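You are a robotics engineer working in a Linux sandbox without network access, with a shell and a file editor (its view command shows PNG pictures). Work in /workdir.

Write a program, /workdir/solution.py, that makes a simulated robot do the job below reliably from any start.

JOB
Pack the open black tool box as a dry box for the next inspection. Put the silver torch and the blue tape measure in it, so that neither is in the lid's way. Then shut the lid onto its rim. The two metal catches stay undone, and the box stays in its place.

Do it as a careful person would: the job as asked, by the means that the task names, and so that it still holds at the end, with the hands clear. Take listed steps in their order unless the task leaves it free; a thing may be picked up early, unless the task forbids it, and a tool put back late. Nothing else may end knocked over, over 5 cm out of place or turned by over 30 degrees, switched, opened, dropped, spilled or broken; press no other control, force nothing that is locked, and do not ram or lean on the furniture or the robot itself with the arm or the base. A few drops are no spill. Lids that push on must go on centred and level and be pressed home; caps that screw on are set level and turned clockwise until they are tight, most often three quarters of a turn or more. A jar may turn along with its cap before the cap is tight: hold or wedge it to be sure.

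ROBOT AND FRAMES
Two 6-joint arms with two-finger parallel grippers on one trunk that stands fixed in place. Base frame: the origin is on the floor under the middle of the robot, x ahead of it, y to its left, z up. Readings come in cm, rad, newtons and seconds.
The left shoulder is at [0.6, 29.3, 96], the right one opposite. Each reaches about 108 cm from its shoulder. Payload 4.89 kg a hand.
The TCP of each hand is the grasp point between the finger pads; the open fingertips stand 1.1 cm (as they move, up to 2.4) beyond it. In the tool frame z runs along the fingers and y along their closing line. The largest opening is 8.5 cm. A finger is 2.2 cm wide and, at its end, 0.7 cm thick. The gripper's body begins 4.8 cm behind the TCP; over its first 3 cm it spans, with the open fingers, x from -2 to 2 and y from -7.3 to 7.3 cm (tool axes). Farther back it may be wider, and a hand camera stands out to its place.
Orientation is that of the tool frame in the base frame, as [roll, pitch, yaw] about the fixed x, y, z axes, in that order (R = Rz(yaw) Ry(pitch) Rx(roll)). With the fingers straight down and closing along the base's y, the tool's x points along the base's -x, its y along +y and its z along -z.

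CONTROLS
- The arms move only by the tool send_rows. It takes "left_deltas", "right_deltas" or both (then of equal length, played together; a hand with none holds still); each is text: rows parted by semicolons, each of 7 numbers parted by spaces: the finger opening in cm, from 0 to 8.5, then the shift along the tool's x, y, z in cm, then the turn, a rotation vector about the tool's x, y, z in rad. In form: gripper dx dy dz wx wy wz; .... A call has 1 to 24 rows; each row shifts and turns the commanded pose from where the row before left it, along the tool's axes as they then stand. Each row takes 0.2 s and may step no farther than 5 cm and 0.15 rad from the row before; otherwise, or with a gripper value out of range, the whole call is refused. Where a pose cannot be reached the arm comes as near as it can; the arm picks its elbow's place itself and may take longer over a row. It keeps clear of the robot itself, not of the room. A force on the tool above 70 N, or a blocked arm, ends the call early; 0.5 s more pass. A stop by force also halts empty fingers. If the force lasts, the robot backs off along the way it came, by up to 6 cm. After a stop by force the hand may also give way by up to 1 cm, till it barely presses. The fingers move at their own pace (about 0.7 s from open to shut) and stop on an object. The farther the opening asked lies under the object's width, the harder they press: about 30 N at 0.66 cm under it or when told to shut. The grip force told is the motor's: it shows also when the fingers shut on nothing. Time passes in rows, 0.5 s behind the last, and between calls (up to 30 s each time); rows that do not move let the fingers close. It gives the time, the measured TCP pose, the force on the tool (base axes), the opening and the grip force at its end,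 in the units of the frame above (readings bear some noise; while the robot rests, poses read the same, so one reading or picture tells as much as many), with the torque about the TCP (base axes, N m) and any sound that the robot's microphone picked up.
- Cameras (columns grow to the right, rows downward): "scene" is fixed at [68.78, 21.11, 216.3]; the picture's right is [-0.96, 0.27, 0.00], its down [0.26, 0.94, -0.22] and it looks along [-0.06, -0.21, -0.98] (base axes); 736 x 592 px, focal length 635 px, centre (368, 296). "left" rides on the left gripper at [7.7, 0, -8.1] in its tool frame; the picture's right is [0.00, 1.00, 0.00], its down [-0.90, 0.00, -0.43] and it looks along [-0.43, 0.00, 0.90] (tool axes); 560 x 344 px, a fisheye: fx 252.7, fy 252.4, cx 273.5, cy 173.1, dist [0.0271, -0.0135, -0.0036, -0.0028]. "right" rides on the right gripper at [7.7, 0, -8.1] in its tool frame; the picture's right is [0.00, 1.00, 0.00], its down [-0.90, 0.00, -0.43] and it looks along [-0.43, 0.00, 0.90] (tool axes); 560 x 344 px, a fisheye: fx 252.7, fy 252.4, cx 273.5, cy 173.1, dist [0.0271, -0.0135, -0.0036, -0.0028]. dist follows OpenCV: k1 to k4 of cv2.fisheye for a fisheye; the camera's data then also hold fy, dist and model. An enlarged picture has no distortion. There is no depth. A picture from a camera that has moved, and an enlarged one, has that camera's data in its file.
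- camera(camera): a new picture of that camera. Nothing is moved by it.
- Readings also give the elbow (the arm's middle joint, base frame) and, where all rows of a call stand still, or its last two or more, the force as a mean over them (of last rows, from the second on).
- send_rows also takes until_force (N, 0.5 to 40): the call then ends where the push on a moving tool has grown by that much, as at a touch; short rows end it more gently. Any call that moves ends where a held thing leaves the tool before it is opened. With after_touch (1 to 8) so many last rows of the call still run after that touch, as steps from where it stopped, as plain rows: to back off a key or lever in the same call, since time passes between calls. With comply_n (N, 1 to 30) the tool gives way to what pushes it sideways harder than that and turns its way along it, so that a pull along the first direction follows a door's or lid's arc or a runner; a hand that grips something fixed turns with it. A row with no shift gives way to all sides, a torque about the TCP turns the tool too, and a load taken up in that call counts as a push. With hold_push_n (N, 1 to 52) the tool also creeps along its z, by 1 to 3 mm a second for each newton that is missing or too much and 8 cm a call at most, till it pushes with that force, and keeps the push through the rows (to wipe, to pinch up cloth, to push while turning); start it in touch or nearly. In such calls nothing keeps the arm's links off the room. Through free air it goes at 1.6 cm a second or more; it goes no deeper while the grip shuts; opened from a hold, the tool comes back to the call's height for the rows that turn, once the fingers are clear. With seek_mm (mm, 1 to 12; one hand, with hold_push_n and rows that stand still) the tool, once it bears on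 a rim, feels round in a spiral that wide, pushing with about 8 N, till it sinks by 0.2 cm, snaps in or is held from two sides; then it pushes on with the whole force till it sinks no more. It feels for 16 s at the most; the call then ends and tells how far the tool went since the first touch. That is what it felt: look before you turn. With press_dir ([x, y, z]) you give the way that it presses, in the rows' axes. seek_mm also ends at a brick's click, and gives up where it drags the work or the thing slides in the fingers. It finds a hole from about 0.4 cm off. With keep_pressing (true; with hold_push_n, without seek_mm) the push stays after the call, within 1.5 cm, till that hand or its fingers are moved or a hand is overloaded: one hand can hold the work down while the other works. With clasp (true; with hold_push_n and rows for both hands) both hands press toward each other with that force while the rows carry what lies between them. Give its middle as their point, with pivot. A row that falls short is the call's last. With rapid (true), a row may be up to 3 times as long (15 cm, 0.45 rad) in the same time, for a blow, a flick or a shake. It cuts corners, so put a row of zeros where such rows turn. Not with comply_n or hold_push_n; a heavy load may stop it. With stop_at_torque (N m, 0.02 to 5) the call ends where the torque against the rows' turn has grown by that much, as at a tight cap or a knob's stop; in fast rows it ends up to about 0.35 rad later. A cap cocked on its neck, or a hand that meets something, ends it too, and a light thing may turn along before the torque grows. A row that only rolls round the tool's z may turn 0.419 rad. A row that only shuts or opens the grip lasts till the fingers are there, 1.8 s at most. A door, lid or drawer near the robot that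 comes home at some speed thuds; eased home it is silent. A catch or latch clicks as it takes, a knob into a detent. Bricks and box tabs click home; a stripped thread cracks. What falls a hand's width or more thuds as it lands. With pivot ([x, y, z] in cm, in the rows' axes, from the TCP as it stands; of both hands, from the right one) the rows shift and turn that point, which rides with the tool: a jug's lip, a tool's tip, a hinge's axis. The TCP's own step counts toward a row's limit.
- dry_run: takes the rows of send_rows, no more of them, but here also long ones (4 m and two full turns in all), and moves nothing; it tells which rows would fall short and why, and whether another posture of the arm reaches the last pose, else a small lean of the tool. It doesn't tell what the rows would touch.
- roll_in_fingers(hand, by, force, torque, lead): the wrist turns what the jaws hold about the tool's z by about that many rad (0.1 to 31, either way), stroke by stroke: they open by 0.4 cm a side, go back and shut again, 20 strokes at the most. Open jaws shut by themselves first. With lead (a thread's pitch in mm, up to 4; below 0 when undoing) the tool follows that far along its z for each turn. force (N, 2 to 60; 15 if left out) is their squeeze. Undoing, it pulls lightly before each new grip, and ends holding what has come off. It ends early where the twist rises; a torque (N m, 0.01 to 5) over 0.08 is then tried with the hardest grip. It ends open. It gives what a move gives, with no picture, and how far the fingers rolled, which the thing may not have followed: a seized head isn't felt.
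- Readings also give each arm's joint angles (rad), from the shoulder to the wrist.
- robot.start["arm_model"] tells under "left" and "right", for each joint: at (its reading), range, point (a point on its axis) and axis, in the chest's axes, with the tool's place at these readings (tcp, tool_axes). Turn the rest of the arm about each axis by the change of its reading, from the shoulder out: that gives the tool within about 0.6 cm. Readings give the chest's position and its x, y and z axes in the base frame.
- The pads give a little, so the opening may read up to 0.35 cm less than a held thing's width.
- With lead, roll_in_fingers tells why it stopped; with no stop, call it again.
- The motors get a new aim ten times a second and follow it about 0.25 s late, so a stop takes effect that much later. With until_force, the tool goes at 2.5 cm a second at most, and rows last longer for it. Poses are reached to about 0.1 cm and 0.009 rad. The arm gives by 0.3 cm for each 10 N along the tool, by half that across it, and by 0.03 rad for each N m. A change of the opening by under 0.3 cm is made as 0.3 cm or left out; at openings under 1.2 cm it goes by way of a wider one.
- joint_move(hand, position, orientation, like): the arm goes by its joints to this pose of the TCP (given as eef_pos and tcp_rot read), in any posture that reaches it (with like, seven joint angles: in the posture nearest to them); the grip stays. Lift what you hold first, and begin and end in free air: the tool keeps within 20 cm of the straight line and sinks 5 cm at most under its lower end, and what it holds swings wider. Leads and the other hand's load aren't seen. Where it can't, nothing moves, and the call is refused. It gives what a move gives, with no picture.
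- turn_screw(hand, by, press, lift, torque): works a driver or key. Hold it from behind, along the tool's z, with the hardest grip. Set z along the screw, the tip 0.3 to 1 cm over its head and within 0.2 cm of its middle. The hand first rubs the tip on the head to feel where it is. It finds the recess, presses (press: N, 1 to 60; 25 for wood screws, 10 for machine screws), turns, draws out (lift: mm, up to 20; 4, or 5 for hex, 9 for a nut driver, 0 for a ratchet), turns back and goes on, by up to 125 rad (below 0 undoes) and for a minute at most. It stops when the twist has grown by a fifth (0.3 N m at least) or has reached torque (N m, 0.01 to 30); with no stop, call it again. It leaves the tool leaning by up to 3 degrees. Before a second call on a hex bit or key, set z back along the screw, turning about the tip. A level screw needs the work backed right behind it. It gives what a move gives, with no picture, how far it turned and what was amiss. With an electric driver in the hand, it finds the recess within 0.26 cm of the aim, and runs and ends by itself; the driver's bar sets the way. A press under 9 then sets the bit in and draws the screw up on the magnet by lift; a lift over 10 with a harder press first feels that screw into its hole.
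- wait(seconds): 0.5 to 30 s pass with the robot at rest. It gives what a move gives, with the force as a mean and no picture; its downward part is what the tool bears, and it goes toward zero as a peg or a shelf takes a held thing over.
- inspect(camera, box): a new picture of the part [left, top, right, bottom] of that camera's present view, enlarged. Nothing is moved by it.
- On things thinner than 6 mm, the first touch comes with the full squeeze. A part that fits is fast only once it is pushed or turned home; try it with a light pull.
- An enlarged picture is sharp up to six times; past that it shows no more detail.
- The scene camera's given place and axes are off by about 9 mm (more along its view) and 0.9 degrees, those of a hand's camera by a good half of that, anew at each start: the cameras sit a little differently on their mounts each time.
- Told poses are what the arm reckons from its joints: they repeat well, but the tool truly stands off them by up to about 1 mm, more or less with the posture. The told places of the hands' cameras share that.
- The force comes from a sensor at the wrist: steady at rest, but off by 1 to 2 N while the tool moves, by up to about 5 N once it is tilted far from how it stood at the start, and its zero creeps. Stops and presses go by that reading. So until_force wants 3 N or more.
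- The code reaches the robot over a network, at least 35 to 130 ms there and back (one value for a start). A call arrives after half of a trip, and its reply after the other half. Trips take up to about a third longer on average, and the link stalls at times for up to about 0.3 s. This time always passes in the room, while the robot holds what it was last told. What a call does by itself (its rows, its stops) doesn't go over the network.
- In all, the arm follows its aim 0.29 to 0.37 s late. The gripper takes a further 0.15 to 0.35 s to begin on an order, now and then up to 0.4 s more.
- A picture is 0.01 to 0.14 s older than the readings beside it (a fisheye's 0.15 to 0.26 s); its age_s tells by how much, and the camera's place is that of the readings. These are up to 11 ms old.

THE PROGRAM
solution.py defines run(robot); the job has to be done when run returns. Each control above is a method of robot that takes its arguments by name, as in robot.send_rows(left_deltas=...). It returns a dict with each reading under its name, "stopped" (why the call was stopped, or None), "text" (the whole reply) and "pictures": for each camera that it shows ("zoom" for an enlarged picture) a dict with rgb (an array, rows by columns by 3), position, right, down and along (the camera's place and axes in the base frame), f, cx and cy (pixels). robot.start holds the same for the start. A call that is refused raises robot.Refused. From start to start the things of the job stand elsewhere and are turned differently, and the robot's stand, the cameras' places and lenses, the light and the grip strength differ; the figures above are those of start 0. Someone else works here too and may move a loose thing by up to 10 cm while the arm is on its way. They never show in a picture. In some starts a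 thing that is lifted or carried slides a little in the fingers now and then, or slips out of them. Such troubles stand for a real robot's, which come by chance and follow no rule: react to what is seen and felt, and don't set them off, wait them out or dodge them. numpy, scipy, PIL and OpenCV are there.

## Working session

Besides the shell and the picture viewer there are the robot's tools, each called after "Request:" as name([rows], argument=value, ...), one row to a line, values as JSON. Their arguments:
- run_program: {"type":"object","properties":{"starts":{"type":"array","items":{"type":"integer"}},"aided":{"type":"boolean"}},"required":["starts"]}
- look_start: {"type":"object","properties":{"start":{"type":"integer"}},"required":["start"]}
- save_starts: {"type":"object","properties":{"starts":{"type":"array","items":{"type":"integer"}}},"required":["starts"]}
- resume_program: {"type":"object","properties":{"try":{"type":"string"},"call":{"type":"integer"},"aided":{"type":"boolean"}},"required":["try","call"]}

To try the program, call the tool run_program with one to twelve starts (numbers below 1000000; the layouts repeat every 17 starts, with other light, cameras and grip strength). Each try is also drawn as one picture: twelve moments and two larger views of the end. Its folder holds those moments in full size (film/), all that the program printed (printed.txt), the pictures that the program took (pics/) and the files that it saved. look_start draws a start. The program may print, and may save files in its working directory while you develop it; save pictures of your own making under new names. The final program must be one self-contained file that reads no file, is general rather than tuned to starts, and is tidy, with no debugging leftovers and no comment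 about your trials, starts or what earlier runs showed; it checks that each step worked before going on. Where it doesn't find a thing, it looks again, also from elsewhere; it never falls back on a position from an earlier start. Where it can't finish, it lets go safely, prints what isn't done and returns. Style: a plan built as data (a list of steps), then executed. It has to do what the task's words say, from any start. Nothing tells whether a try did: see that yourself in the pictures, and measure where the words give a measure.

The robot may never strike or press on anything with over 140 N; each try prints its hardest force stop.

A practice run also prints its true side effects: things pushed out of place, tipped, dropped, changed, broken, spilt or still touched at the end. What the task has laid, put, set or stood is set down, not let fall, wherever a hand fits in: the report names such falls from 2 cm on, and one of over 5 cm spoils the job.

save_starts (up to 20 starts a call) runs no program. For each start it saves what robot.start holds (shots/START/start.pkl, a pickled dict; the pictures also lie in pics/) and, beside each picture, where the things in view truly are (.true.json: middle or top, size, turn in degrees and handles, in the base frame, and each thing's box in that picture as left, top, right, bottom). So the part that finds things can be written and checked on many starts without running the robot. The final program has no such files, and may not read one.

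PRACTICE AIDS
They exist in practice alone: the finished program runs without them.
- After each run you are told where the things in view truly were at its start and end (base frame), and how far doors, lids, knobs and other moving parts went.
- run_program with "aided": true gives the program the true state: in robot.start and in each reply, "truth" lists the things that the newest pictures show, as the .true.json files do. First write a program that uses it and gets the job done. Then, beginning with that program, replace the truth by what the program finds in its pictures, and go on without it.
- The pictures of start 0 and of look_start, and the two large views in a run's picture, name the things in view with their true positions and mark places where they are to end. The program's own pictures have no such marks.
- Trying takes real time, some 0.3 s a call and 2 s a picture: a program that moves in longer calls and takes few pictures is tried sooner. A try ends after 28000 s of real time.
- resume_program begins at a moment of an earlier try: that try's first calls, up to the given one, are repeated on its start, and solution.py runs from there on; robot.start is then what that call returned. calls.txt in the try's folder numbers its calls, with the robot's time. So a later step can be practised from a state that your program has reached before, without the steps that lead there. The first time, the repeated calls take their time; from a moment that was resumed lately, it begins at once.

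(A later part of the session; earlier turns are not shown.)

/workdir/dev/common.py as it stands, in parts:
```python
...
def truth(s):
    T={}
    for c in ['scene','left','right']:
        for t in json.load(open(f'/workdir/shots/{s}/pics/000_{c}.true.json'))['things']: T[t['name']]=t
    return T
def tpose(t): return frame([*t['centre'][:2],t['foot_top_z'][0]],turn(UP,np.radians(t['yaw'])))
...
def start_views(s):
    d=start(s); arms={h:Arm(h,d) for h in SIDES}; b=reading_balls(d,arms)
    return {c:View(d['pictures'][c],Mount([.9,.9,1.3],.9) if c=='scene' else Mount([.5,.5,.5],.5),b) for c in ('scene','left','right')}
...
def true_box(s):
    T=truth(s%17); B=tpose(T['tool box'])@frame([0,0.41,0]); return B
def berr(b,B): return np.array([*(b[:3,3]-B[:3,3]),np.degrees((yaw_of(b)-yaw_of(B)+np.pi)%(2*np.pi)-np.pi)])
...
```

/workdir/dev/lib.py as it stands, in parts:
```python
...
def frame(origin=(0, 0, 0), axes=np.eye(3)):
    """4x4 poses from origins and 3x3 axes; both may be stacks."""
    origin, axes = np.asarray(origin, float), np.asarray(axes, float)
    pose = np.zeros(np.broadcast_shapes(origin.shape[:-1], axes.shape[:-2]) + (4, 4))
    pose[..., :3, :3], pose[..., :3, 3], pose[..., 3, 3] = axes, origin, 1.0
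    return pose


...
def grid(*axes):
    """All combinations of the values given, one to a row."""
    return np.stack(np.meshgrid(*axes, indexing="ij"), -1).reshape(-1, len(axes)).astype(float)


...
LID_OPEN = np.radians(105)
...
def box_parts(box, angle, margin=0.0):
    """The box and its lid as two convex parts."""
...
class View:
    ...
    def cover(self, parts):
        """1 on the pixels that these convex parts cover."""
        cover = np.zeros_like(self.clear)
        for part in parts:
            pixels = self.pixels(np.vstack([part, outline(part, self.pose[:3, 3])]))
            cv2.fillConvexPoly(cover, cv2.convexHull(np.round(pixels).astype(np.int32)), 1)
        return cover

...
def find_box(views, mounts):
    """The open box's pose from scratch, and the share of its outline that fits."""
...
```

Request:
run_program(starts=[306,309,310,311,313,315,321,322,326,328,332,338])

```text
start 306: the program ran to its end; ended at 347 s after 151 calls; force stops 0; side effects: none; picture: runs/041_start306/film.png
truly, at the start (base frame, cm): torch middle [71.0, -37.2, 95.2], turned 143.0 degrees; tool box middle [72.6, -3.0, 99.1], turned -88.0 degrees; tape measure middle [61.6, 36.6, 96.3], turned -46.0 degrees; tool box lid middle [90.6, -2.4, 114.8], turned to 105.0 degrees (shut 0.0, open 105.0)
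truly, at the end (base frame, cm): torch middle [73.3, -9.0, 95.6], turned 121.0 degrees; tool box middle [72.6, -3.0, 99.1], turned -88.0 degrees; tape measure middle [74.5, 6.3, 96.7], turned -43.0 degrees; tool box lid middle [72.7, -3.0, 109.8], turned to -0.0 degrees (shut 0.0, open 105.0)
truly, parts that move: tool box lid turns from 0 (shut) to 105 (open) degrees: 105 at the start, -0 to 105 on the way, -0 at the end; left tool box catch turns from 0 (shut) to 90 (open) degrees: 90 at the start, 90 to 90 on the way, 90 at the end; right tool box catch turns from 0 (shut) to 90 (open) degrees: 90 at the start, 90 to 90 on the way, 90 at the end; kitchen scale tare button slides from 0 (shut) to 2 (open) mm: -0 at the start, -0 to -0 on the way, -0 at the end; camera box inner flap turns from 0 (shut) to 150 (open) degrees: 93 at the start, 93 to 93 on the way, 93 at the end; camera box dust flap turns from 0 (shut) to 140 (open) degrees: 88.8 at the start, 88.8 to 88.8 on the way, 88.8 at the end; recorder power button slides from 0 (shut) to 2 (open) mm: -0 at the start, -0 to -0 on the way, -0 at the end; camera box end flap turns from 0 (shut) to 160 (open) degrees: 90 at the start, 90 to 90 on the way, 90 at the end
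Done: find and measure the open box.
Done: find the torch and the tape measure.
Done: put the first of the two into the box.
The torch has slipped out of the fingers.
Done: put the second into the box.
Done: see that both lie inside, under the rim.
Done: shut the lid onto its rim.
Done: take the hands clear.

start 309: the program ran to its end; ended at 288 s after 123 calls; force stops 0; side effects: none; picture: runs/041_start309/film.png
truly, at the start (base frame, cm): torch middle [60.5, -24.3, 95.2], turned 19.0 degrees; tool box middle [67.6, 2.0, 99.1], turned -90.0 degrees; tape measure middle [74.3, 31.0, 96.3], turned -65.0 degrees; tool box lid middle [85.6, 2.0, 114.8], turned to 105.0 degrees (shut 0.0, open 105.0); right tool box catch middle [54.5, -9.2, 101.4], turned to 90.0 degrees (shut 0.0, open 90.0); left tool box catch middle [54.5, 13.2, 101.4], turned to 90.0 degrees (shut 0.0, open 90.0)
truly, at the end (base frame, cm): tool box middle [67.6, 2.0, 99.1], turned -90.0 degrees; tool box lid middle [67.7, 2.0, 109.8], turned to -0.0 degrees (shut 0.0, open 105.0)
truly, parts that move: tool box lid turns from 0 (shut) to 105 (open) degrees: 105 at the start, -0 to 105 on the way, -0 at the end; right tool box catch turns from 0 (shut) to 90 (open) degrees: 90 at the start, 90 to 90 on the way, 90 at the end; left tool box catch turns from 0 (shut) to 90 (open) degrees: 90 at the start, 90 to 90 on the way, 90 at the end; kitchen scale tare button slides from 0 (shut) to 2 (open) mm: -0 at the start, -0 to -0 on the way, -0 at the end; long carton flap turns from 0 (shut) to 150 (open) degrees: 104.9 at the start, 104.9 to 104.9 on the way, 104.9 at the end; meter power button slides from 0 (shut) to 2 (open) mm: -0 at the start, -0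 to -0 on the way, -0 at the end
Done: find and measure the open box.
Done: find the torch and the tape measure.
Done: put the first of the two into the box.
Done: put the second into the box.
Done: see that both lie inside, under the rim.
Done: shut the lid onto its rim.
Done: take the hands clear.

start 310: the program ran to its end; ended at 368 s after 151 calls; force stops 0; side effects: none; picture: runs/041_start310/film.png
truly, at the start (base frame, cm): torch middle [74.2, -49.5, 95.2], turned 83.0 degrees; tool box middle [71.8, 7.3, 99.1], turned -174.0 degrees; tape measure middle [70.8, 31.1, 96.3], turned 19.0 degrees; tool box lid middle [73.6, -10.5, 114.8], turned to 105.0 degrees (shut 0.0, open 105.0)
truly, at the end (base frame, cm): tool box middle [71.8, 7.4, 99.1], turned -174.0 degrees; tool box lid middle [71.8, 7.3, 109.8], turned to -0.0 degrees (shut 0.0, open 105.0)
truly, parts that move: tool box lid turns from 0 (shut) to 105 (open) degrees: 105 at the start, -0 to 105 on the way, -0 at the end; right tool box catch turns from 0 (shut) to 90 (open) degrees: 90 at the start, 90 to 90 on the way, 90 at the end; left tool box catch turns from 0 (shut) to 90 (open) degrees: 90 at the start, 90 to 90 on the way, 90 at the end; kitchen scale tare button slides from 0 (shut) to 2 (open) mm: -0 at the start, -0 to -0 on the way, -0 at the end; camera box dust flap turns from 0 (shut) to 140 (open) degrees: 88.8 at the start, 88.8 to 88.8 on the way, 88.8 at the end; camera box inner flap turns from 0 (shut) to 150 (open) degrees: 93 at the start, 93 to 93 on the way, 93 at the end; camera box end flap turns from 0 (shut) to 160 (open) degrees: 90 at the start, 90 to 90 on the way, 90 at the end; case zip slides from 104 (shut) to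 0 (open) mm: 0 at the start, 0 to 0 on the way, 0 at the end
Done: find and measure the open box.
Done: find the torch and the tape measure.
Done: put the first of the two into the box.
Done: put the second into the box.
Done: see that both lie inside, under the rim.
Done: shut the lid onto its rim.
Done: take the hands clear.

start 311: the program ran to its end; ended at 390 s after 163 calls; force stops 0; side effects: none; picture: runs/041_start311/film.png
truly, at the start (base frame, cm): torch middle [64.9, -26.5, 95.2], turned 17.0 degrees; tool box middle [70.0, -4.7, 99.1], turned 7.0 degrees; tape measure middle [74.7, 34.8, 96.3], turned -165.0 degrees; tool box lid middle [67.7, 13.1, 114.8], turned to 105.0 degrees (shut 0.0, open 105.0)
truly, at the end (base frame, cm): torch middle [64.2, -5.6, 95.2], turned 41.0 degrees; tool box middle [70.0, -4.7, 99.1], turned 8.0 degrees; tape measure middle [79.7, -5.4, 96.7], turned 158.0 degrees; tool box lid middle [70.0, -4.6, 109.8], turned to -0.0 degrees (shut 0.0, open 105.0)
truly, parts that move: tool box lid turns from 0 (shut) to 105 (open) degrees: 105 at the start, -0 to 105 on the way, -0 at the end; left tool box catch turns from 0 (shut) to 90 (open) degrees: 90 at the start, 90 to 90 on the way, 90 at the end; right tool box catch turns from 0 (shut) to 90 (open) degrees: 90 at the start, 90 to 90 on the way, 90 at the end; long carton flap turns from 0 (shut) to 150 (open) degrees: 104.9 at the start, 104.9 to 104.9 on the way, 104.9 at the end; meter power button slides from 0 (shut) to 2 (open) mm: -0 at the start, -0 to -0 on the way, -0 at the end; kitchen scale tare button slides from 0 (shut) to 2 (open) mm: -0 at the start, -0 to -0 on the way, -0 at the end; recorder power button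 slides from 0 (shut) to 2 (open) mm: -0 at the start, -0 to -0 on the way, -0 at the end; camera power button slides from 0 (shut) to 2 (open) mm: -0 at the start, -0 to -0 on the way, -0 at the end
Done: find and measure the open box.
Done: find the torch and the tape measure.
The torch has slipped out of the fingers.
Done: put the first of the two into the box.
Done: put the second into the box.
Done: see that both lie inside, under the rim.
Done: shut the lid onto its rim.
Done: take the hands clear.

start 313: the program ran to its end; ended at 92 s after 36 calls; force stops 0; side effects: none; picture: runs/041_start313/film.png
truly, at the start (base frame, cm): torch middle [62.7, -29.6, 95.2], turned 161.0 degrees; tool box middle [75.0, 10.3, 99.1], turned 96.0 degrees; tape measure middle [76.8, 43.7, 96.3], turned 13.0 degrees; tool box lid middle [57.1, 8.3, 114.8], turned to 105.0 degrees (shut 0.0, open 105.0)
truly, at the end (base frame, cm): torch middle [62.7, -29.6, 95.2], turned 161.0 degrees; tool box middle [75.0, 10.3, 99.1], turned 96.0 degrees; tape measure middle [76.8, 43.7, 96.3], turned 13.0 degrees; tool box lid middle [57.1, 8.3, 114.8], turned to 105.0 degrees (shut 0.0, open 105.0)
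truly, parts that move: tool box lid turns from 0 (shut) to 105 (open) degrees: 105 at the start, 105 to 105 on the way, 105 at the end
Stopped: the open box was not found. Not done: find and measure the open box; find the torch and the tape measure; put the first of the two into the box; put the second into the box; see that both lie inside, under the rim; shut the lid onto its rim; take the hands clear.

start 315: the program ran to its end; ended at 500 s after 219 calls; force stops 0; side effects: none; picture: runs/041_start315/film.png
truly, at the start (base frame, cm): torch middle [59.9, -29.0, 95.2], turned 19.0 degrees; tool box middle [68.4, -7.6, 99.1], turned 177.0 degrees; tape measure middle [76.8, 16.7, 96.3], turned -58.0 degrees; tool box lid middle [67.4, -25.6, 114.8], turned to 105.0 degrees (shut 0.0, open 105.0); right tool box catch middle [58.0, 6.1, 101.4], turned to 90.0 degrees (shut 0.0, open 90.0)
truly, at the end (base frame, cm): torch middle [74.1, -8.9, 95.3], turned 144.0 degrees; tool box middle [68.3, -7.7, 99.1], turned 177.0 degrees; tape measure middle [59.1, -9.4, 96.7], turned -64.0 degrees; tool box lid middle [68.3, -7.8, 109.8], turned to -0.0 degrees (shut 0.0, open 105.0)
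truly, parts that move: tool box lid turns from 0 (shut) to 105 (open) degrees: 105 at the start, -0 to 105 on the way, -0 at the end; right tool box catch turns from 0 (shut) to 90 (open) degrees: 90 at the start, 90 to 90 on the way, 90 at the end; left tool box catch turns from 0 (shut) to 90 (open) degrees: 90 at the start, 90 to 90 on the way, 90 at the end; kitchen scale tare button slides from 0 (shut) to 2 (open) mm: -0 at the start, -0 to -0 on the way, -0 at the end; camera box dust flap turns from 0 (shut) to 140 (open) degrees: 88.8 at the start, 88.8 to 88.8 on the way, 88.8 at the end; camera box inner flap turns from 0 (shut) to 150 (open) degrees: 93 at the start, 93 to 93 on the way, 93 at the end; recorder power button slides from 0 (shut) to 2 (open) mm: -0 at the start, -0 to -0 on the way, -0 at the end; long carton flap turns from 0 (shut) to 150 (open) degrees: 104.9 at the start, 104.9 to 104.9 on the way, 104.9 at the end
Done: find and measure the open box.
Done: find the torch and the tape measure.
The tape measure has slipped out of the fingers.
Done: put the first of the two into the box.
The torch has slipped out of the fingers.
The torch has slipped out of the fingers.
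Done: put the second into the box.
Done: see that both lie inside, under the rim.
Done: shut the lid onto its rim.
Done: take the hands clear.

start 321: the program ran to its end; ended at 279 s after 118 calls; force stops 0; side effects: none; picture: runs/041_start321/film.png
truly, at the start (base frame, cm): torch middle [72.1, -25.3, 95.2], turned -171.0 degrees; tool box middle [75.3, 1.9, 99.1], turned -94.0 degrees; tape measure middle [59.2, 41.4, 96.3], turned 50.0 degrees; tool box lid middle [93.2, 0.8, 114.8], turned to 105.0 degrees (shut 0.0, open 105.0); right tool box catch middle [61.6, -8.5, 101.4], turned to 90.0 degrees (shut 0.0, open 90.0)
truly, at the end (base frame, cm): tool box middle [75.3, 1.9, 99.1], turned -94.0 degrees; tool box lid middle [75.4, 1.9, 109.8], turned to -0.0 degrees (shut 0.0, open 105.0)
truly, parts that move: tool box lid turns from 0 (shut) to 105 (open) degrees: 105 at the start, -0 to 105 on the way, -0 at the end; right tool box catch turns from 0 (shut) to 90 (open) degrees: 90 at the start, 90 to 90 on the way, 90 at the end; left tool box catch turns from 0 (shut) to 90 (open) degrees: 90 at the start, 90 to 90 on the way, 90 at the end; long carton flap turns from 0 (shut) to 150 (open) degrees: 104.9 at the start, 104.9 to 104.9 on the way, 104.9 at the end; stick tip section slides from 0 (shut) to 218 (open) mm: 0 at the start, 0 to 0 on the way, 0 at the end
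Done: find and measure the open box.
Done: find the torch and the tape measure.
Done: put the first of the two into the box.
Done: put the second into the box.
Done: see that both lie inside, under the rim.
Done: shut the lid onto its rim.
Done: take the hands clear.

start 322: the program ran to its end; ended at 280 s after 122 calls; force stops 0; side effects: none; picture: runs/041_start322/film.png
truly, at the start (base frame, cm): torch middle [72.7, -29.2, 95.2], turned 81.0 degrees; tool box middle [67.8, 2.9, 99.1], turned -7.0 degrees; tape measure middle [74.0, 29.6, 96.3], turned 139.0 degrees; tool box lid middle [70.0, 20.7, 114.8], turned to 105.0 degrees (shut 0.0, open 105.0); left tool box catch middle [55.0, -8.7, 101.4], turned to 90.0 degrees (shut 0.0, open 90.0)
truly, at the end (base frame, cm): tool box middle [67.8, 2.9, 99.1], turned -7.0 degrees; tool box lid middle [67.8, 3.0, 109.8], turned to -0.0 degrees (shut 0.0, open 105.0)
truly, parts that move: tool box lid turns from 0 (shut) to 105 (open) degrees: 105 at the start, -0 to 105 on the way, -0 at the end; left tool box catch turns from 0 (shut) to 90 (open) degrees: 90 at the start, 90 to 90 on the way, 90 at the end; right tool box catch turns from 0 (shut) to 90 (open) degrees: 90 at the start, 90 to 90 on the way, 90 at the end; kitchen scale tare button slides from 0 (shut) to 2 (open) mm: -0 at the start, -0 to -0 on the way, -0 at the end; camera box dust flap turns from 0 (shut) to 140 (open) degrees: 88.8 at the start, 88.8 to 88.8 on the way, 88.8 at the end; recorder power button slides from 0 (shut) to 2 (open) mm: -0 at the start, -0 to -0 on the way, -0 at the end; camera box inner flap turns from 0 (shut) to 150 (open) degrees: 93 at the start, 93 to 93 on the way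, 93 at the end; camera box end flap turns from 0 (shut) to 160 (open) degrees: 90 at the start, 90 to 90 on the way, 90 at the end
Done: find and measure the open box.
Done: find the torch and the tape measure.
Done: put the first of the two into the box.
Done: put the second into the box.
Done: see that both lie inside, under the rim.
Done: shut the lid onto its rim.
Done: take the hands clear.

start 326: the program ran to its end; ended at 293 s after 121 calls; force stops 0; side effects: none; picture: runs/041_start326/film.png
truly, at the start (base frame, cm): torch middle [60.5, -24.3, 95.2], turned 19.0 degrees; tool box middle [67.6, 2.0, 99.1], turned -90.0 degrees; tape measure middle [74.3, 31.0, 96.3], turned -65.0 degrees; tool box lid middle [85.6, 2.0, 114.8], turned to 105.0 degrees (shut 0.0, open 105.0); right tool box catch middle [54.5, -9.2, 101.4], turned to 90.0 degrees (shut 0.0, open 90.0); left tool box catch middle [54.5, 13.2, 101.4], turned to 90.0 degrees (shut 0.0, open 90.0)
truly, at the end (base frame, cm): tool box middle [67.6, 2.0, 99.1], turned -90.0 degrees; tool box lid middle [67.7, 2.0, 109.8], turned to -0.0 degrees (shut 0.0, open 105.0)
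truly, parts that move: tool box lid turns from 0 (shut) to 105 (open) degrees: 105 at the start, -0 to 105 on the way, -0 at the end; right tool box catch turns from 0 (shut) to 90 (open) degrees: 90 at the start, 90 to 90 on the way, 90 at the end; left tool box catch turns from 0 (shut) to 90 (open) degrees: 90 at the start, 90 to 90 on the way, 90 at the end; kitchen scale tare button slides from 0 (shut) to 2 (open) mm: -0 at the start, -0 to -0 on the way, -0 at the end; long carton flap turns from 0 (shut) to 150 (open) degrees: 104.9 at the start, 104.9 to 104.9 on the way, 104.9 at the end; meter power button slides from 0 (shut) to 2 (open) mm: -0 at the start, -0 to -0 on the way, -0 at the end; practice wall hatch turns from 0 (shut) to 130 (open) degrees: 0 at the start, 0 to 0 on the way, 0 at the end
Done: find and measure the open box.
Done: find the torch and the tape measure.
Done: put the first of the two into the box.
Done: put the second into the box.
Done: see that both lie inside, under the rim.
Done: shut the lid onto its rim.
Done: take the hands clear.

start 328: the program ran to its end; ended at 386 s after 167 calls; force stops 0; side effects: none; picture: runs/041_start328/film.png
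truly, at the start (base frame, cm): torch middle [64.9, -26.5, 95.2], turned 17.0 degrees; tool box middle [70.0, -4.7, 99.1], turned 7.0 degrees; tape measure middle [74.7, 34.8, 96.3], turned -165.0 degrees; tool box lid middle [67.7, 13.1, 114.8], turned to 105.0 degrees (shut 0.0, open 105.0); left tool box catch middle [60.7, -19.1, 101.4], turned to 90.0 degrees (shut 0.0, open 90.0)
truly, at the end (base frame, cm): torch middle [63.8, -3.1, 95.6], turned 21.0 degrees; tool box middle [70.0, -4.7, 99.1], turned 7.0 degrees; tape measure middle [78.9, -5.0, 96.7], turned 156.0 degrees; tool box lid middle [70.0, -4.6, 109.8], turned to -0.0 degrees (shut 0.0, open 105.0)
truly, parts that move: tool box lid turns from 0 (shut) to 105 (open) degrees: 105 at the start, -0 to 105 on the way, -0 at the end; left tool box catch turns from 0 (shut) to 90 (open) degrees: 90 at the start, 90 to 90 on the way, 90 at the end; right tool box catch turns from 0 (shut) to 90 (open) degrees: 90 at the start, 90 to 90 on the way, 90 at the end; long carton flap turns from 0 (shut) to 150 (open) degrees: 104.9 at the start, 104.9 to 104.9 on the way, 104.9 at the end; meter power button slides from 0 (shut) to 2 (open) mm: -0 at the start, -0 to -0 on the way, -0 at the end; kitchen scale tare button slides from 0 (shut) to 2 (open) mm: -0 at the start, -0 to -0 on the way, -0 at the end; camera power button slides from 0 (shut) to 2 (open) mm: -0 at the start, -0 to -0 on the way, -0 at the end; camera light button slides from 0 (shut) to 2 (open) mm: -0 at the start, -0 to -0 on the way, -0 at the end
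Done: find and measure the open box.
Done: find the torch and the tape measure.
Done: put the first of the two into the box.
The tape measure has slipped out of the fingers.
Done: put the second into the box.
Done: see that both lie inside, under the rim.
Done: shut the lid onto its rim.
Done: take the hands clear.

start 332: the program ran to its end; ended at 347 s after 155 calls; force stops 0; side effects: torch on the floor; picture: runs/041_start332/film.png
truly, at the start (base frame, cm): torch middle [59.9, -29.0, 95.2], turned 19.0 degrees; tool box middle [68.4, -7.6, 99.1], turned 177.0 degrees; tape measure middle [76.8, 16.7, 96.3], turned -58.0 degrees; tool box lid middle [67.4, -25.6, 114.8], turned to 105.0 degrees (shut 0.0, open 105.0); right tool box catch middle [58.0, 6.1, 101.4], turned to 90.0 degrees (shut 0.0, open 90.0)
truly, at the end (base frame, cm): torch middle [37.6, -27.9, 1.7], turned -105.0 degrees; tool box middle [68.4, -7.6, 99.1], turned 177.0 degrees; tool box lid middle [67.4, -25.6, 114.8], turned to 105.0 degrees (shut 0.0, open 105.0)
truly, parts that move: tool box lid turns from 0 (shut) to 105 (open) degrees: 105 at the start, 105 to 105 on the way, 105 at the end; right tool box catch turns from 0 (shut) to 90 (open) degrees: 90 at the start, 90 to 90 on the way, 90 at the end; left tool box catch turns from 0 (shut) to 90 (open) degrees: 90 at the start, 90 to 90 on the way, 90 at the end; kitchen scale tare button slides from 0 (shut) to 2 (open) mm: -0 at the start, -0 to -0 on the way, -0 at the end; recorder power button slides from 0 (shut) to 2 (open) mm: -0 at the start, -0 to -0 on the way, -0 at the end; camera box dust flap turns from 0 (shut) to 140 (open) degrees: 88.8 at the start, 88.8 to 88.8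 on the way, 88.8 at the end; camera box inner flap turns from 0 (shut) to 150 (open) degrees: 93 at the start, 93 to 93 on the way, 93 at the end; long carton flap turns from 0 (shut) to 150 (open) degrees: 104.9 at the start, 104.9 to 104.9 on the way, 104.9 at the end
Done: find and measure the open box.
Done: find the torch and the tape measure.
Done: put the first of the two into the box.
The torch has slipped out of the fingers.
Stopped: the torch was not found. Not done: put the second into the box; see that both lie inside, under the rim; shut the lid onto its rim; take the hands clear.

start 338: the program ran to its end; ended at 265 s after 118 calls; force stops 0; side effects: none; picture: runs/041_start338/film.png
truly, at the start (base frame, cm): torch middle [72.1, -25.3, 95.2], turned -171.0 degrees; tool box middle [75.3, 1.9, 99.1], turned -94.0 degrees; tape measure middle [59.2, 41.4, 96.3], turned 50.0 degrees; tool box lid middle [93.2, 0.8, 114.8], turned to 105.0 degrees (shut 0.0, open 105.0); right tool box catch middle [61.6, -8.5, 101.4], turned to 90.0 degrees (shut 0.0, open 90.0)
truly, at the end (base frame, cm): tool box middle [75.3, 1.9, 99.1], turned -94.0 degrees; tool box lid middle [75.4, 1.9, 109.8], turned to -0.0 degrees (shut 0.0, open 105.0)
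truly, parts that move: tool box lid turns from 0 (shut) to 105 (open) degrees: 105 at the start, -0 to 105 on the way, -0 at the end; right tool box catch turns from 0 (shut) to 90 (open) degrees: 90 at the start, 90 to 90 on the way, 90 at the end; left tool box catch turns from 0 (shut) to 90 (open) degrees: 90 at the start, 90 to 90 on the way, 90 at the end; long carton flap turns from 0 (shut) to 150 (open) degrees: 104.9 at the start, 104.9 to 104.9 on the way, 104.9 at the end; stick tip section slides from 0 (shut) to 218 (open) mm: 0 at the start, 0 to 0 on the way, 0 at the end
Done: find and measure the open box.
Done: find the torch and the tape measure.
Done: put the first of the two into the box.
Done: put the second into the box.
Done: see that both lie inside, under the rim.
Done: shut the lid onto its rim.
Done: take the hands clear.
```

```bash
cd /workdir && cat src/60_view.py src/65_findbox.py; ls runs/041_start313/pics/*.png | xargs -n1 basename | tr '\n' ' '; python - <<'EOF'
import cv2,numpy as np,glob
f=sorted(glob.glob('/workdir/runs/041_start313/pics/*.png'))
t=[]
for x in f:
    i=cv2.imread(x); i=cv2.resize(i,(400,270),interpolation=cv2.INTER_AREA); cv2.putText(i,x.split('/')[-1][:-4],(4,18),0,.6,(0,255,0),2); t.append(i)
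while len(t)%4: t.append(0*t[0])
cv2.imwrite('/workdir/view/a.png',np.vstack([np.hstack(t[i:i+4]) for i in range(0,len(t),4)]))
EOF
```

```text
# ---------------------------------------------------------------- pictures


class View:
    """A picture, its camera's geometry, and maps of what its pixels look like."""

    def __init__(self, picture, mount, robot_balls):
        self.told = frame(picture["position"], axes_from(picture["along"], np.array(picture["right"])))
        self.mount = mount
        self.focal = np.array([picture["f"], picture.get("fy", picture["f"])])
        self.centre = np.array([picture["cx"], picture["cy"]]) - 0.5
        self.dist = picture["dist"] if picture.get("model") == "fisheye" else None
        self.rgb = np.asarray(picture["rgb"])
        self.clear = self.unhidden(robot_balls)
        self.maps = self.classify()

    @property
    def pose(self):
        return self.told @ self.mount.pose

    def pixels(self, points, pose=None):
        seen = local(self.pose if pose is None else pose, points)
        if self.dist is None:
            return self.centre + self.focal * seen[..., :2] / np.maximum(seen[..., 2:], 1e-3)
        angle = np.minimum(np.arctan2(np.hypot(seen[..., 0], seen[..., 1]), seen[..., 2]), 1.4)
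        radius = angle * np.polyval([*self.dist[::-1], 1], angle ** 2)
        return self.centre + self.focal * unit(seen[..., :2]) * radius[..., None]

    def sample(self, image, pixels):
        """Values of a map at fractional pixels; zero outside the picture."""
        return ndimage.map_coordinates(image, [pixels[..., 1], pixels[..., 0]], order=1)

    def unhidden(self, balls):
        """1 where neither the robot nor the lens's rim hides the scene."""
        clear = np.ones(self.rgb.shape[:2], np.float32)
        if self.dist is not None:
            rows, columns = np.indices(clear.shape)
            clear[np.hypot(columns - self.centre[0], rows - self.centre[1]) > 1.05 * self.focal[0]] = 0
        seen = local(self.pose, balls[:, :3])
        far = np.linalg.norm(seen, axis=1)
        for (u, v), radius, distance, depth in zip(self.pixels(balls[:, :3]), balls[:, 3], far, seen[:, 2]):
            if depth > radius + 1:
                size = self.focal[0] * ((radius + 0.7) / distance + 0.012)
                cv2.circle(clear, (int(u), int(v)), int(size), 0, -1)
        return clear

    def classify(self):
        """Maps from 0 to 1, scaled by the bench's own colour so that the light drops out."""
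        smooth = cv2.GaussianBlur(self.rgb.astype(np.float32), (0, 0), 0.7)
        red, green, blue = np.moveaxis(np.log(smooth + 12), -1, 0)
        warmth, tint, light = red - blue, green - (red + blue) / 2, np.exp((red + green + blue) / 3) - 12
        wood = (self.clear > 0) & (warmth > 0.24) & (light > 70)
        wood_warmth, wood_light = 0.38, 150.0
        if wood.sum() > 2000:
            wood &= light >= np.percentile(light[wood], 60)
            wood_warmth, wood_light = np.median(warmth[wood]), np.median(light[wood])
        warmth, light = warmth / wood_warmth, light / wood_light
        grey = ramp(warmth, 0.8, 0.45)
        neutral = grey * ramp(warmth, -0.7, -0.35) * ramp(tint, 0.12, 0.07)
        return {"grey": grey, "red": smooth[..., 0], "light": light,
                "wood": (1 - grey) * ramp(light, 0.5, 0.75),
                "black": neutral * ramp(light, 0.8, 0.55),
                "silver": neutral * ramp(light, 0.35, 0.65),
                "blue": ramp(warmth, -0.55, -1.0) * ramp(tint, 0.02, -0.02)}

    def cover(self, parts):
        """1 on the pixels that these convex parts cover."""
        cover = np.zeros_like(self.clear)
        for part in parts:
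            pixels = self.pixels(np.vstack([part, outline(part, self.pose[:3, 3])]))
            cv2.fillConvexPoly(cover, cv2.convexHull(np.round(pixels).astype(np.int32)), 1)
        return cover

    def beside_box(self, room):
        """1 on the pixels that show neither the robot nor the box."""
        return self.clear * (1 - self.cover(box_parts(room.box, room.lid, 0.3) + box_fittings(room.box, room.lid)))

    def into_box(self, room):
        """1 on the pixels that show the box's inside."""
        mouth = placed(room.box, rounded_slab(BOX_X - WALL, BOX_Y - WALL, 1, BOX_Z))
        return self.clear * self.cover([mouth]) * (1 - self.cover(box_parts(room.box, room.lid)[1:]))


def across_sight(points, eye, towards):
    """Points projected from the eye onto a plane that faces it."""
    seen = (points - eye) @ axes_from(towards - eye, np.array([0.8, 0.6, 0.01]))
    return (seen[:, :2] / np.maximum(seen[:, 2:], 1e-3)).astype(np.float32)


def outline(part, eye, step=1.0):
    """Points all round the outline of a convex part, as the eye sees it."""
    corners = part[cv2.convexHull(across_sight(part, eye, part.mean(0)), returnPoints=False)[:, 0]]
    corners = np.vstack([corners, corners[:1]])
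    along = np.concatenate([[0], np.cumsum(np.linalg.norm(np.diff(corners, axis=0), axis=1))])
    return np.column_stack([np.interp(np.arange(0, along[-1], step), along, column) for column in corners.T])


class Mount:
    """How far a camera truly sits off its told place: a shift and a turn in its own axes."""

    def __init__(self, shift_spread, turn_spread):
        self.spread = np.array([*shift_spread, *[np.radians(turn_spread)] * 3])
        self.error = np.zeros(6)

    @property
    def pose(self):
        return frame(self.error[:3], Rotation.from_rotvec(self.error[3:]).as_matrix())


# ---------------------------------------------------------------- finding the box

BENCH_GUESS = 93.0     # a bench of working height; the outline fit measures it


def box_guesses(views, count=6):
    """Rough poses at which black fills the open box's shape, with silver where its catches would be."""
    shell = np.vstack([grid([-18.5, -6, 6, 18.5], [-9.3, 0, 8], [1.5, 11.5]),
                       placed(lid_pose(np.eye(4), LID_OPEN), grid([-18.5, -6, 6, 18.5], [-20.5, -11, -3], [0.5, 4.2]))])
    catches = grid([-CATCH_X, CATCH_X], [-13.5], [9])
    spots = grid(np.arange(45, 96, 2.0), np.arange(-40, 41, 2.0), np.radians(np.arange(0, 360, 8)))
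    poses = standing(spots[:, 0], spots[:, 1], BENCH_GUESS, spots[:, 2])
    score = np.zeros(len(poses))
    for view in views:
        blur = 0.9 * view.focal[0] / np.linalg.norm(view.pose[:3, 3] - [70, 0, 105])
        for colour, points, weight in (("black", shell, 1.0), ("silver", catches, 0.25)):
            evidence = cv2.GaussianBlur((view.maps[colour] - 0.6) * view.clear, (0, 0), blur)
            alive = score >= np.percentile(score, 80)
            score[alive] += weight * (view.sample(evidence, view.pixels(placed(poses[alive], points))).mean(-1) + 1)
    guesses = []
    for _ in range(count):
        best = np.argmax(score)
        guesses.append(poses[best])
        apart = spots - spots[best]
        score[(np.hypot(apart[:, 0], apart[:, 1]) < 7) & (np.cos(apart[:, 2]) > 0.93)] = -9
    return guesses


def match_outline(view, box, angle, reach):
    """Edges of the picture within `reach` cm of the box's outline.

    Gives outline points in the box's frame, the edge pixel and the outward normal for each,
    and the number of outline points that were in view.
    """
    eye, parts, found, in_view = view.pose[:3, 3], box_parts(box, angle), [], 0
    fittings = box_fittings(box, angle)
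    for part, other in zip(parts, parts[::-1]):
        points = outline(part, eye)
        pixels = view.pixels(points)
        normal = unit(np.roll(pixels, -1, 0) - np.roll(pixels, 1, 0)) @ [[0, -1], [1, 0]]
        normal *= np.sign(dot(normal, pixels - view.pixels(part.mean(0))).sum())
        span = np.maximum(reach * view.focal[0] / np.linalg.norm(points - eye, axis=1), 2.5)
        free = cv2.erode(view.clear * (1 - view.cover([other] + fittings)), np.ones((5, 5)), borderValue=0)
        keep = view.sample(free, pixels) > 0.99
        in_view += keep.sum()
        points, pixels, normal, span = points[keep], pixels[keep], normal[keep], span[keep]
        steps = np.arange(-np.ceil(span.max(initial=3)) - 1, np.ceil(span.max(initial=3)) + 1.1, 0.5)
        line = pixels[:, None] + steps[:, None] * normal[:, None]
        inner, outer = (view.sample(view.maps["red"], line + side * normal[:, None]) for side in (-0.8, 0.8))
        believable = (view.sample(view.maps["black"], line - 2.5 * normal[:, None]) * view.sample(view.clear, line)
                      * (1 - 0.8 * view.sample(view.maps["black"], line + 2.5 * normal[:, None])))
        rise = np.maximum(outer - inner, 0)
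        merit = rise * believable * np.exp(-0.5 * (steps / span[:, None]) ** 2) * (np.abs(steps) <= span[:, None])
        peak = merit.argmax(1)
        steepest = rise[np.arange(len(peak)), peak][:, None]
        weight = np.maximum(rise - 0.5 * steepest, 0) * (np.abs(steps - steps[peak, None]) < 1.6)
        offset = (weight * steps).sum(1) / (weight.sum(1) + 1e-9)
        found.append(np.hstack([local(box, points), pixels + offset[:, None] * normal, normal])[merit.max(1) > 7])
    found = np.vstack(found)
    return found[:, :3], found[:, 3:5], found[:, 5:], in_view


def fit_box(views, box, angle, reaches, mounts=()):
    """Fit the box's pose, and with it the given camera mounts, to its outline; also gives the share of it that fits."""
    state = np.concatenate([box[:3, 3], [yaw_of(box)]] + [mount.error for mount in mounts])
    prior = np.concatenate([state[:2], [BENCH_GUESS if mounts else state[2]], state[3:4], np.zeros(6 * len(mounts))])
    spread = np.concatenate([[20, 20, 1.5 if mounts else 0.01, 1]] + [mount.spread for mount in mounts])

    def misses(values):
        for number, mount in enumerate(mounts):
            mount.error = values[4 + 6 * number:10 + 6 * number]
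        return np.concatenate([dot(view.pixels(placed(standing(*values[:4]), points)) - pixels, normals)
                               for view, (points, pixels, normals, _) in zip(views, matches)])

    for reach in reaches:
        matches = [match_outline(view, standing(*state[:4]), angle, reach) for view in views]
        for _ in range(3):
            miss = misses(state)
            slopes = np.column_stack([(misses(state + 1e-4 * step) - miss) / 1e-4 for step in np.eye(len(state))])
            weight = 0.15 / (1 + (miss / (0.4 + 1.5 * reach)) ** 2) ** 2
            normal = slopes.T @ (weight[:, None] * slopes) + np.diag(spread ** -2.0)
            state = state - np.linalg.solve(normal, slopes.T @ (weight * miss) + (state - prior) / spread ** 2)
    misses(state)
    return standing(*state[:4]), outline_support(views, standing(*state[:4]), angle)


def outline_support(views, box, angle):
    """The share of the box's outline that the views show where it should be."""
    matches = [match_outline(view, box, angle, 0.3) for view in views]
    fitting = sum(np.sum(np.abs(dot(view.pixels(placed(box, points)) - pixels, normals)) < 1.5)
                  for view, (points, pixels, normals, _) in zip(views, matches))
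    return fitting / max(sum(match[3] for match in matches), 40)


def find_box(views, mounts):
    """The open box's pose from scratch, and the share of its outline that fits."""
    results = []
    for guess in box_guesses(views):
        for mount in mounts:
            mount.error = np.zeros(6)
        box, support = fit_box(views, guess, LID_OPEN, (4, 3, 2, 1, 0.5), mounts)
        results.append((support, box, [mount.error for mount in mounts]))
    support, box, errors = max(results, key=lambda result: result[0])
    for mount, error in zip(mounts, errors):
        mount.error = error
    return box, support


def measure_lid(views, box):
    """The lid's angle, the box's pose and the share of the outline that fits, for the angle that fits best."""
    fits = [(angle, *fit_box(views, box, angle, (2, 1, 0.5, 0.3))) for angle in (*np.radians([0, 5, 10, 18]), LID_OPEN)]
    return max(fits, key=lambda fit: fit[2])


000_left.png 000_right.png 000_scene.png 005_scene.png 009_left.png 014_left.png 019_right.png 024_right.png 031_left.png 036_left.png 041_right.png 046_right.png 
```

View /workdir/view/a.png

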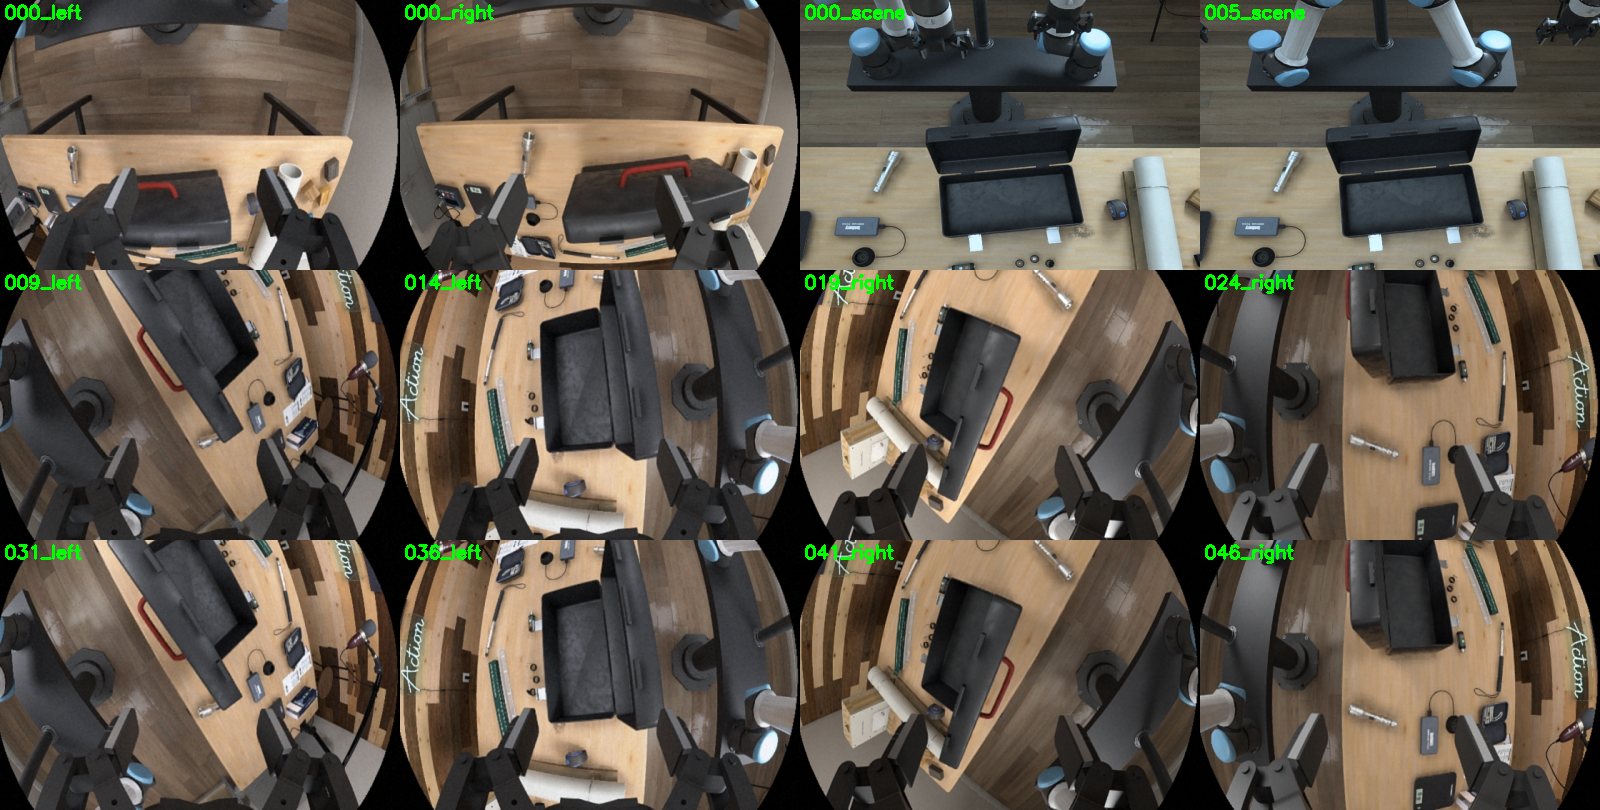

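Request:
save_starts(starts=[313,400,401,402,403,404,405,406,407,408,409,410,411,412,413,414,415,416,417,418])

```text
shots/313: start.pkl, pics/000_scene.true.json, pics/000_right.true.json, pics/000_left.true.json
shots/400: start.pkl, pics/000_scene.true.json, pics/000_right.true.json, pics/000_left.true.json
shots/401: start.pkl, pics/000_scene.true.json, pics/000_right.true.json, pics/000_left.true.json
shots/402: start.pkl, pics/000_scene.true.json, pics/000_right.true.json, pics/000_left.true.json
shots/403: start.pkl, pics/000_scene.true.json, pics/000_right.true.json, pics/000_left.true.json
shots/404: start.pkl, pics/000_scene.true.json, pics/000_right.true.json, pics/000_left.true.json
shots/405: start.pkl, pics/000_scene.true.json, pics/000_right.true.json, pics/000_left.true.json
shots/406: start.pkl, pics/000_scene.true.json, pics/000_right.true.json, pics/000_left.true.json
shots/407: start.pkl, pics/000_scene.true.json, pics/000_right.true.json, pics/000_left.true.json
shots/408: start.pkl, pics/000_scene.true.json, pics/000_right.true.json, pics/000_left.true.json
shots/409: start.pkl, pics/000_scene.true.json, pics/000_right.true.json, pics/000_left.true.json
shots/410: start.pkl, pics/000_scene.true.json, pics/000_right.true.json, pics/000_left.true.json
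shots/411: start.pkl, pics/000_scene.true.json, pics/000_right.true.json, pics/000_left.true.json
shots/412: start.pkl, pics/000_scene.true.json, pics/000_right.true.json, pics/000_left.true.json
shots/413: start.pkl, pics/000_scene.true.json, pics/000_right.true.json, pics/000_left.true.json
shots/414: start.pkl, pics/000_scene.true.json, pics/000_right.true.json, pics/000_left.true.json
shots/415: start.pkl, pics/000_scene.true.json, pics/000_right.true.json, pics/000_left.true.json
shots/416: start.pkl, pics/000_scene.true.json, pics/000_right.true.json, pics/000_left.true.json
shots/417: start.pkl, pics/000_scene.true.json, pics/000_right.true.json, pics/000_left.true.json
shots/418: start.pkl, pics/000_scene.true.json, pics/000_right.true.json, pics/000_left.true.json
```

```bash
cd /workdir/dev && ls ../shots | wc -l && cat > t38.py <<'EOF'
from common import *
V=start_views(313); B=true_box(313)
for c,v in V.items():
    s=cv2.GaussianBlur(v.rgb.astype(np.float32),(0,0),.7); r,g,b=np.moveaxis(np.log(s+12),-1,0); w,t,l=r-b,g-(r+b)/2,np.exp((r+g+b)/3)-12
    wood=(v.clear>0)&(w>.24)&(l>70); wood&=l>=np.percentile(l[wood],60)
    m=(cv2.erode(v.cover(box_parts(B,LID_OPEN))*v.clear,np.ones((15,15)))>0)
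    print(c,'wood',wood.sum(),np.median(w[wood]).round(2),np.median(t[wood]).round(2),'box warmth',np.percentile(w[m],[10,50,90]).round(2),'tint',np.median(t[m]).round(2),'black',v.maps['black'][m].mean().round(2))
b,s=find_box(list(V.values()),[v.mount for v in V.values()]); print(berr(b,B),s)
v=V['scene']; cv2.imwrite('/workdir/view/a.png',cv2.resize(np.hstack([255*v.maps[k] for k in ('grey','black','silver','blue')]),None,fx=.5,fy=.5,interpolation=cv2.INTER_AREA))
EOF
python t38.py
```

```text
54
scene wood 5871 0.25 0.06 box warmth [-0.25 -0.23 -0.19] tint 0.02 black 0.03
left wood 29109 0.36 0.02 box warmth [-0.08 -0.03  0.16] tint -0.02 black 0.92
right wood 33416 0.41 0.03 box warmth [-0.03  0.08  0.27] tint -0.01 black 0.84
[  18.17   -7.95   -1.61 -179.66] 0.17985611510791366[ WARN:0@1.834] global loadsave.cpp:1063 imwrite_ Unsupported depth image for selected encoder is fallbacked to CV_8U.
```

```bash
cd /workdir/dev && cat > t39.py <<'EOF'
from common import *
import os
rows={'scene':[],'hand':[]}
for n in sorted(int(x) for x in os.listdir('/workdir/shots') if x.isdigit()):
    V=start_views(n); T=truth(n); B=tpose(T['tool box'])@frame([0,.41,0])
    for c,v in V.items():
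        s=cv2.GaussianBlur(v.rgb.astype(np.float32),(0,0),.7); r,g,b=np.moveaxis(np.log(s+12),-1,0); w,t,l=r-b,g-(r+b)/2,np.exp((r+g+b)/3)-12
        m=(cv2.erode(v.cover(box_parts(B,LID_OPEN))*v.clear,np.ones((15,15)))>0)
        bench=(v.cover([grid([60,85],[-55,45],[92.9,93])])*v.clear*(1-v.cover(box_parts(B,LID_OPEN,1)))>0)&(l>70)
        if m.sum()<200 or bench.sum()<200: continue
        dark=(l>15)&(l<80)
        rows['scene' if c=='scene' else 'hand'].append([n,np.median(w[m]),np.median(t[m]),np.median(w[bench]),np.median(t[bench]),np.median(l[m]),*np.percentile(w[dark],[10,20,30])])
for k,r in rows.items():
    r=np.array(r); print(k,len(r))
    for j,nm in enumerate(['box w','box t','bench w','bench t','box l'],1): print('  ',nm,np.percentile(r[:,j],[0,5,50,95,100]))
    print('   bench-box',np.percentile(r[:,3]-r[:,1],[0,5,50,95,100]))
    for j in (6,7,8): print('   box - est',np.percentile(r[:,1]-r[:,j],[0,5,50,95,100]),'bench - est',np.percentile(r[:,3]-r[:,j],[0,5,50,95,100]))
    print('   coolest',r[np.argsort(r[:,1])[:4]][:,[0,1,3]].tolist().__repr__()[:0],r[np.argsort(r[:,1])[:4]][:,[0,1,3]].round(2).tolist(),'warmest',r[np.argsort(-r[:,1])[:3]][:,[0,1,3]].round(2).tolist())
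EOF
python t39.py
```

```text
scene 54
   box w [-0.23 -0.14 -0.04  0.01  0.21]
   box t [-0.02 -0.02 -0.01  0.01  0.02]
   bench w [0.2  0.29 0.38 0.43 0.45]
   bench t [0.   0.01 0.02 0.03 0.05]
   box l [27.07 43.93 53.05 66.19 79.65]
   bench-box [0.24 0.41 0.43 0.44 0.44]
   box - est [-0.    0.    0.01  0.02  0.2 ] bench - est [0.41 0.42 0.44 0.46 0.46]
   box - est [-0.01 -0.01  0.    0.01  0.16] bench - est [0.4  0.4  0.43 0.44 0.44]
   box - est [-0.03 -0.03 -0.01 -0.    0.09] bench - est [0.32 0.38 0.41 0.43 0.43]
   coolest  [[313.0, -0.23, 0.2], [409.0, -0.16, 0.26], [412.0, -0.15, 0.28], [414.0, -0.13, 0.3]] warmest [[400.0, 0.21, 0.44], [27.0, 0.02, 0.42], [4.0, 0.01, 0.45]]
hand 106
   box w [-0.15 -0.11 -0.04  0.04  0.09]
   box t [-0.03 -0.02 -0.01  0.    0.01]
   bench w [0.25 0.3  0.38 0.44 0.49]
   bench t [0.   0.01 0.02 0.04 0.06]
   box l [28.1  38.91 52.62 71.68 81.56]
   bench-box [0.3  0.36 0.43 0.44 0.46]
   box - est [-0.01 -0.    0.    0.04  0.1 ] bench - est [0.31 0.41 0.43 0.45 0.46]
   box - est [-0.03 -0.02 -0.01  0.02  0.08] bench - est [0.3  0.39 0.42 0.43 0.44]
   box - est [-0.06 -0.04 -0.03  0.01  0.06] bench - est [0.29 0.37 0.4  0.41 0.42]
   coolest  [[402.0, -0.15, 0.3], [6.0, -0.14, 0.3], [15.0, -0.14, 0.27], [2.0, -0.12, 0.33]] warmest [[24.0, 0.09, 0.41], [313.0, 0.08, 0.41], [407.0, 0.07, 0.48]]
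```

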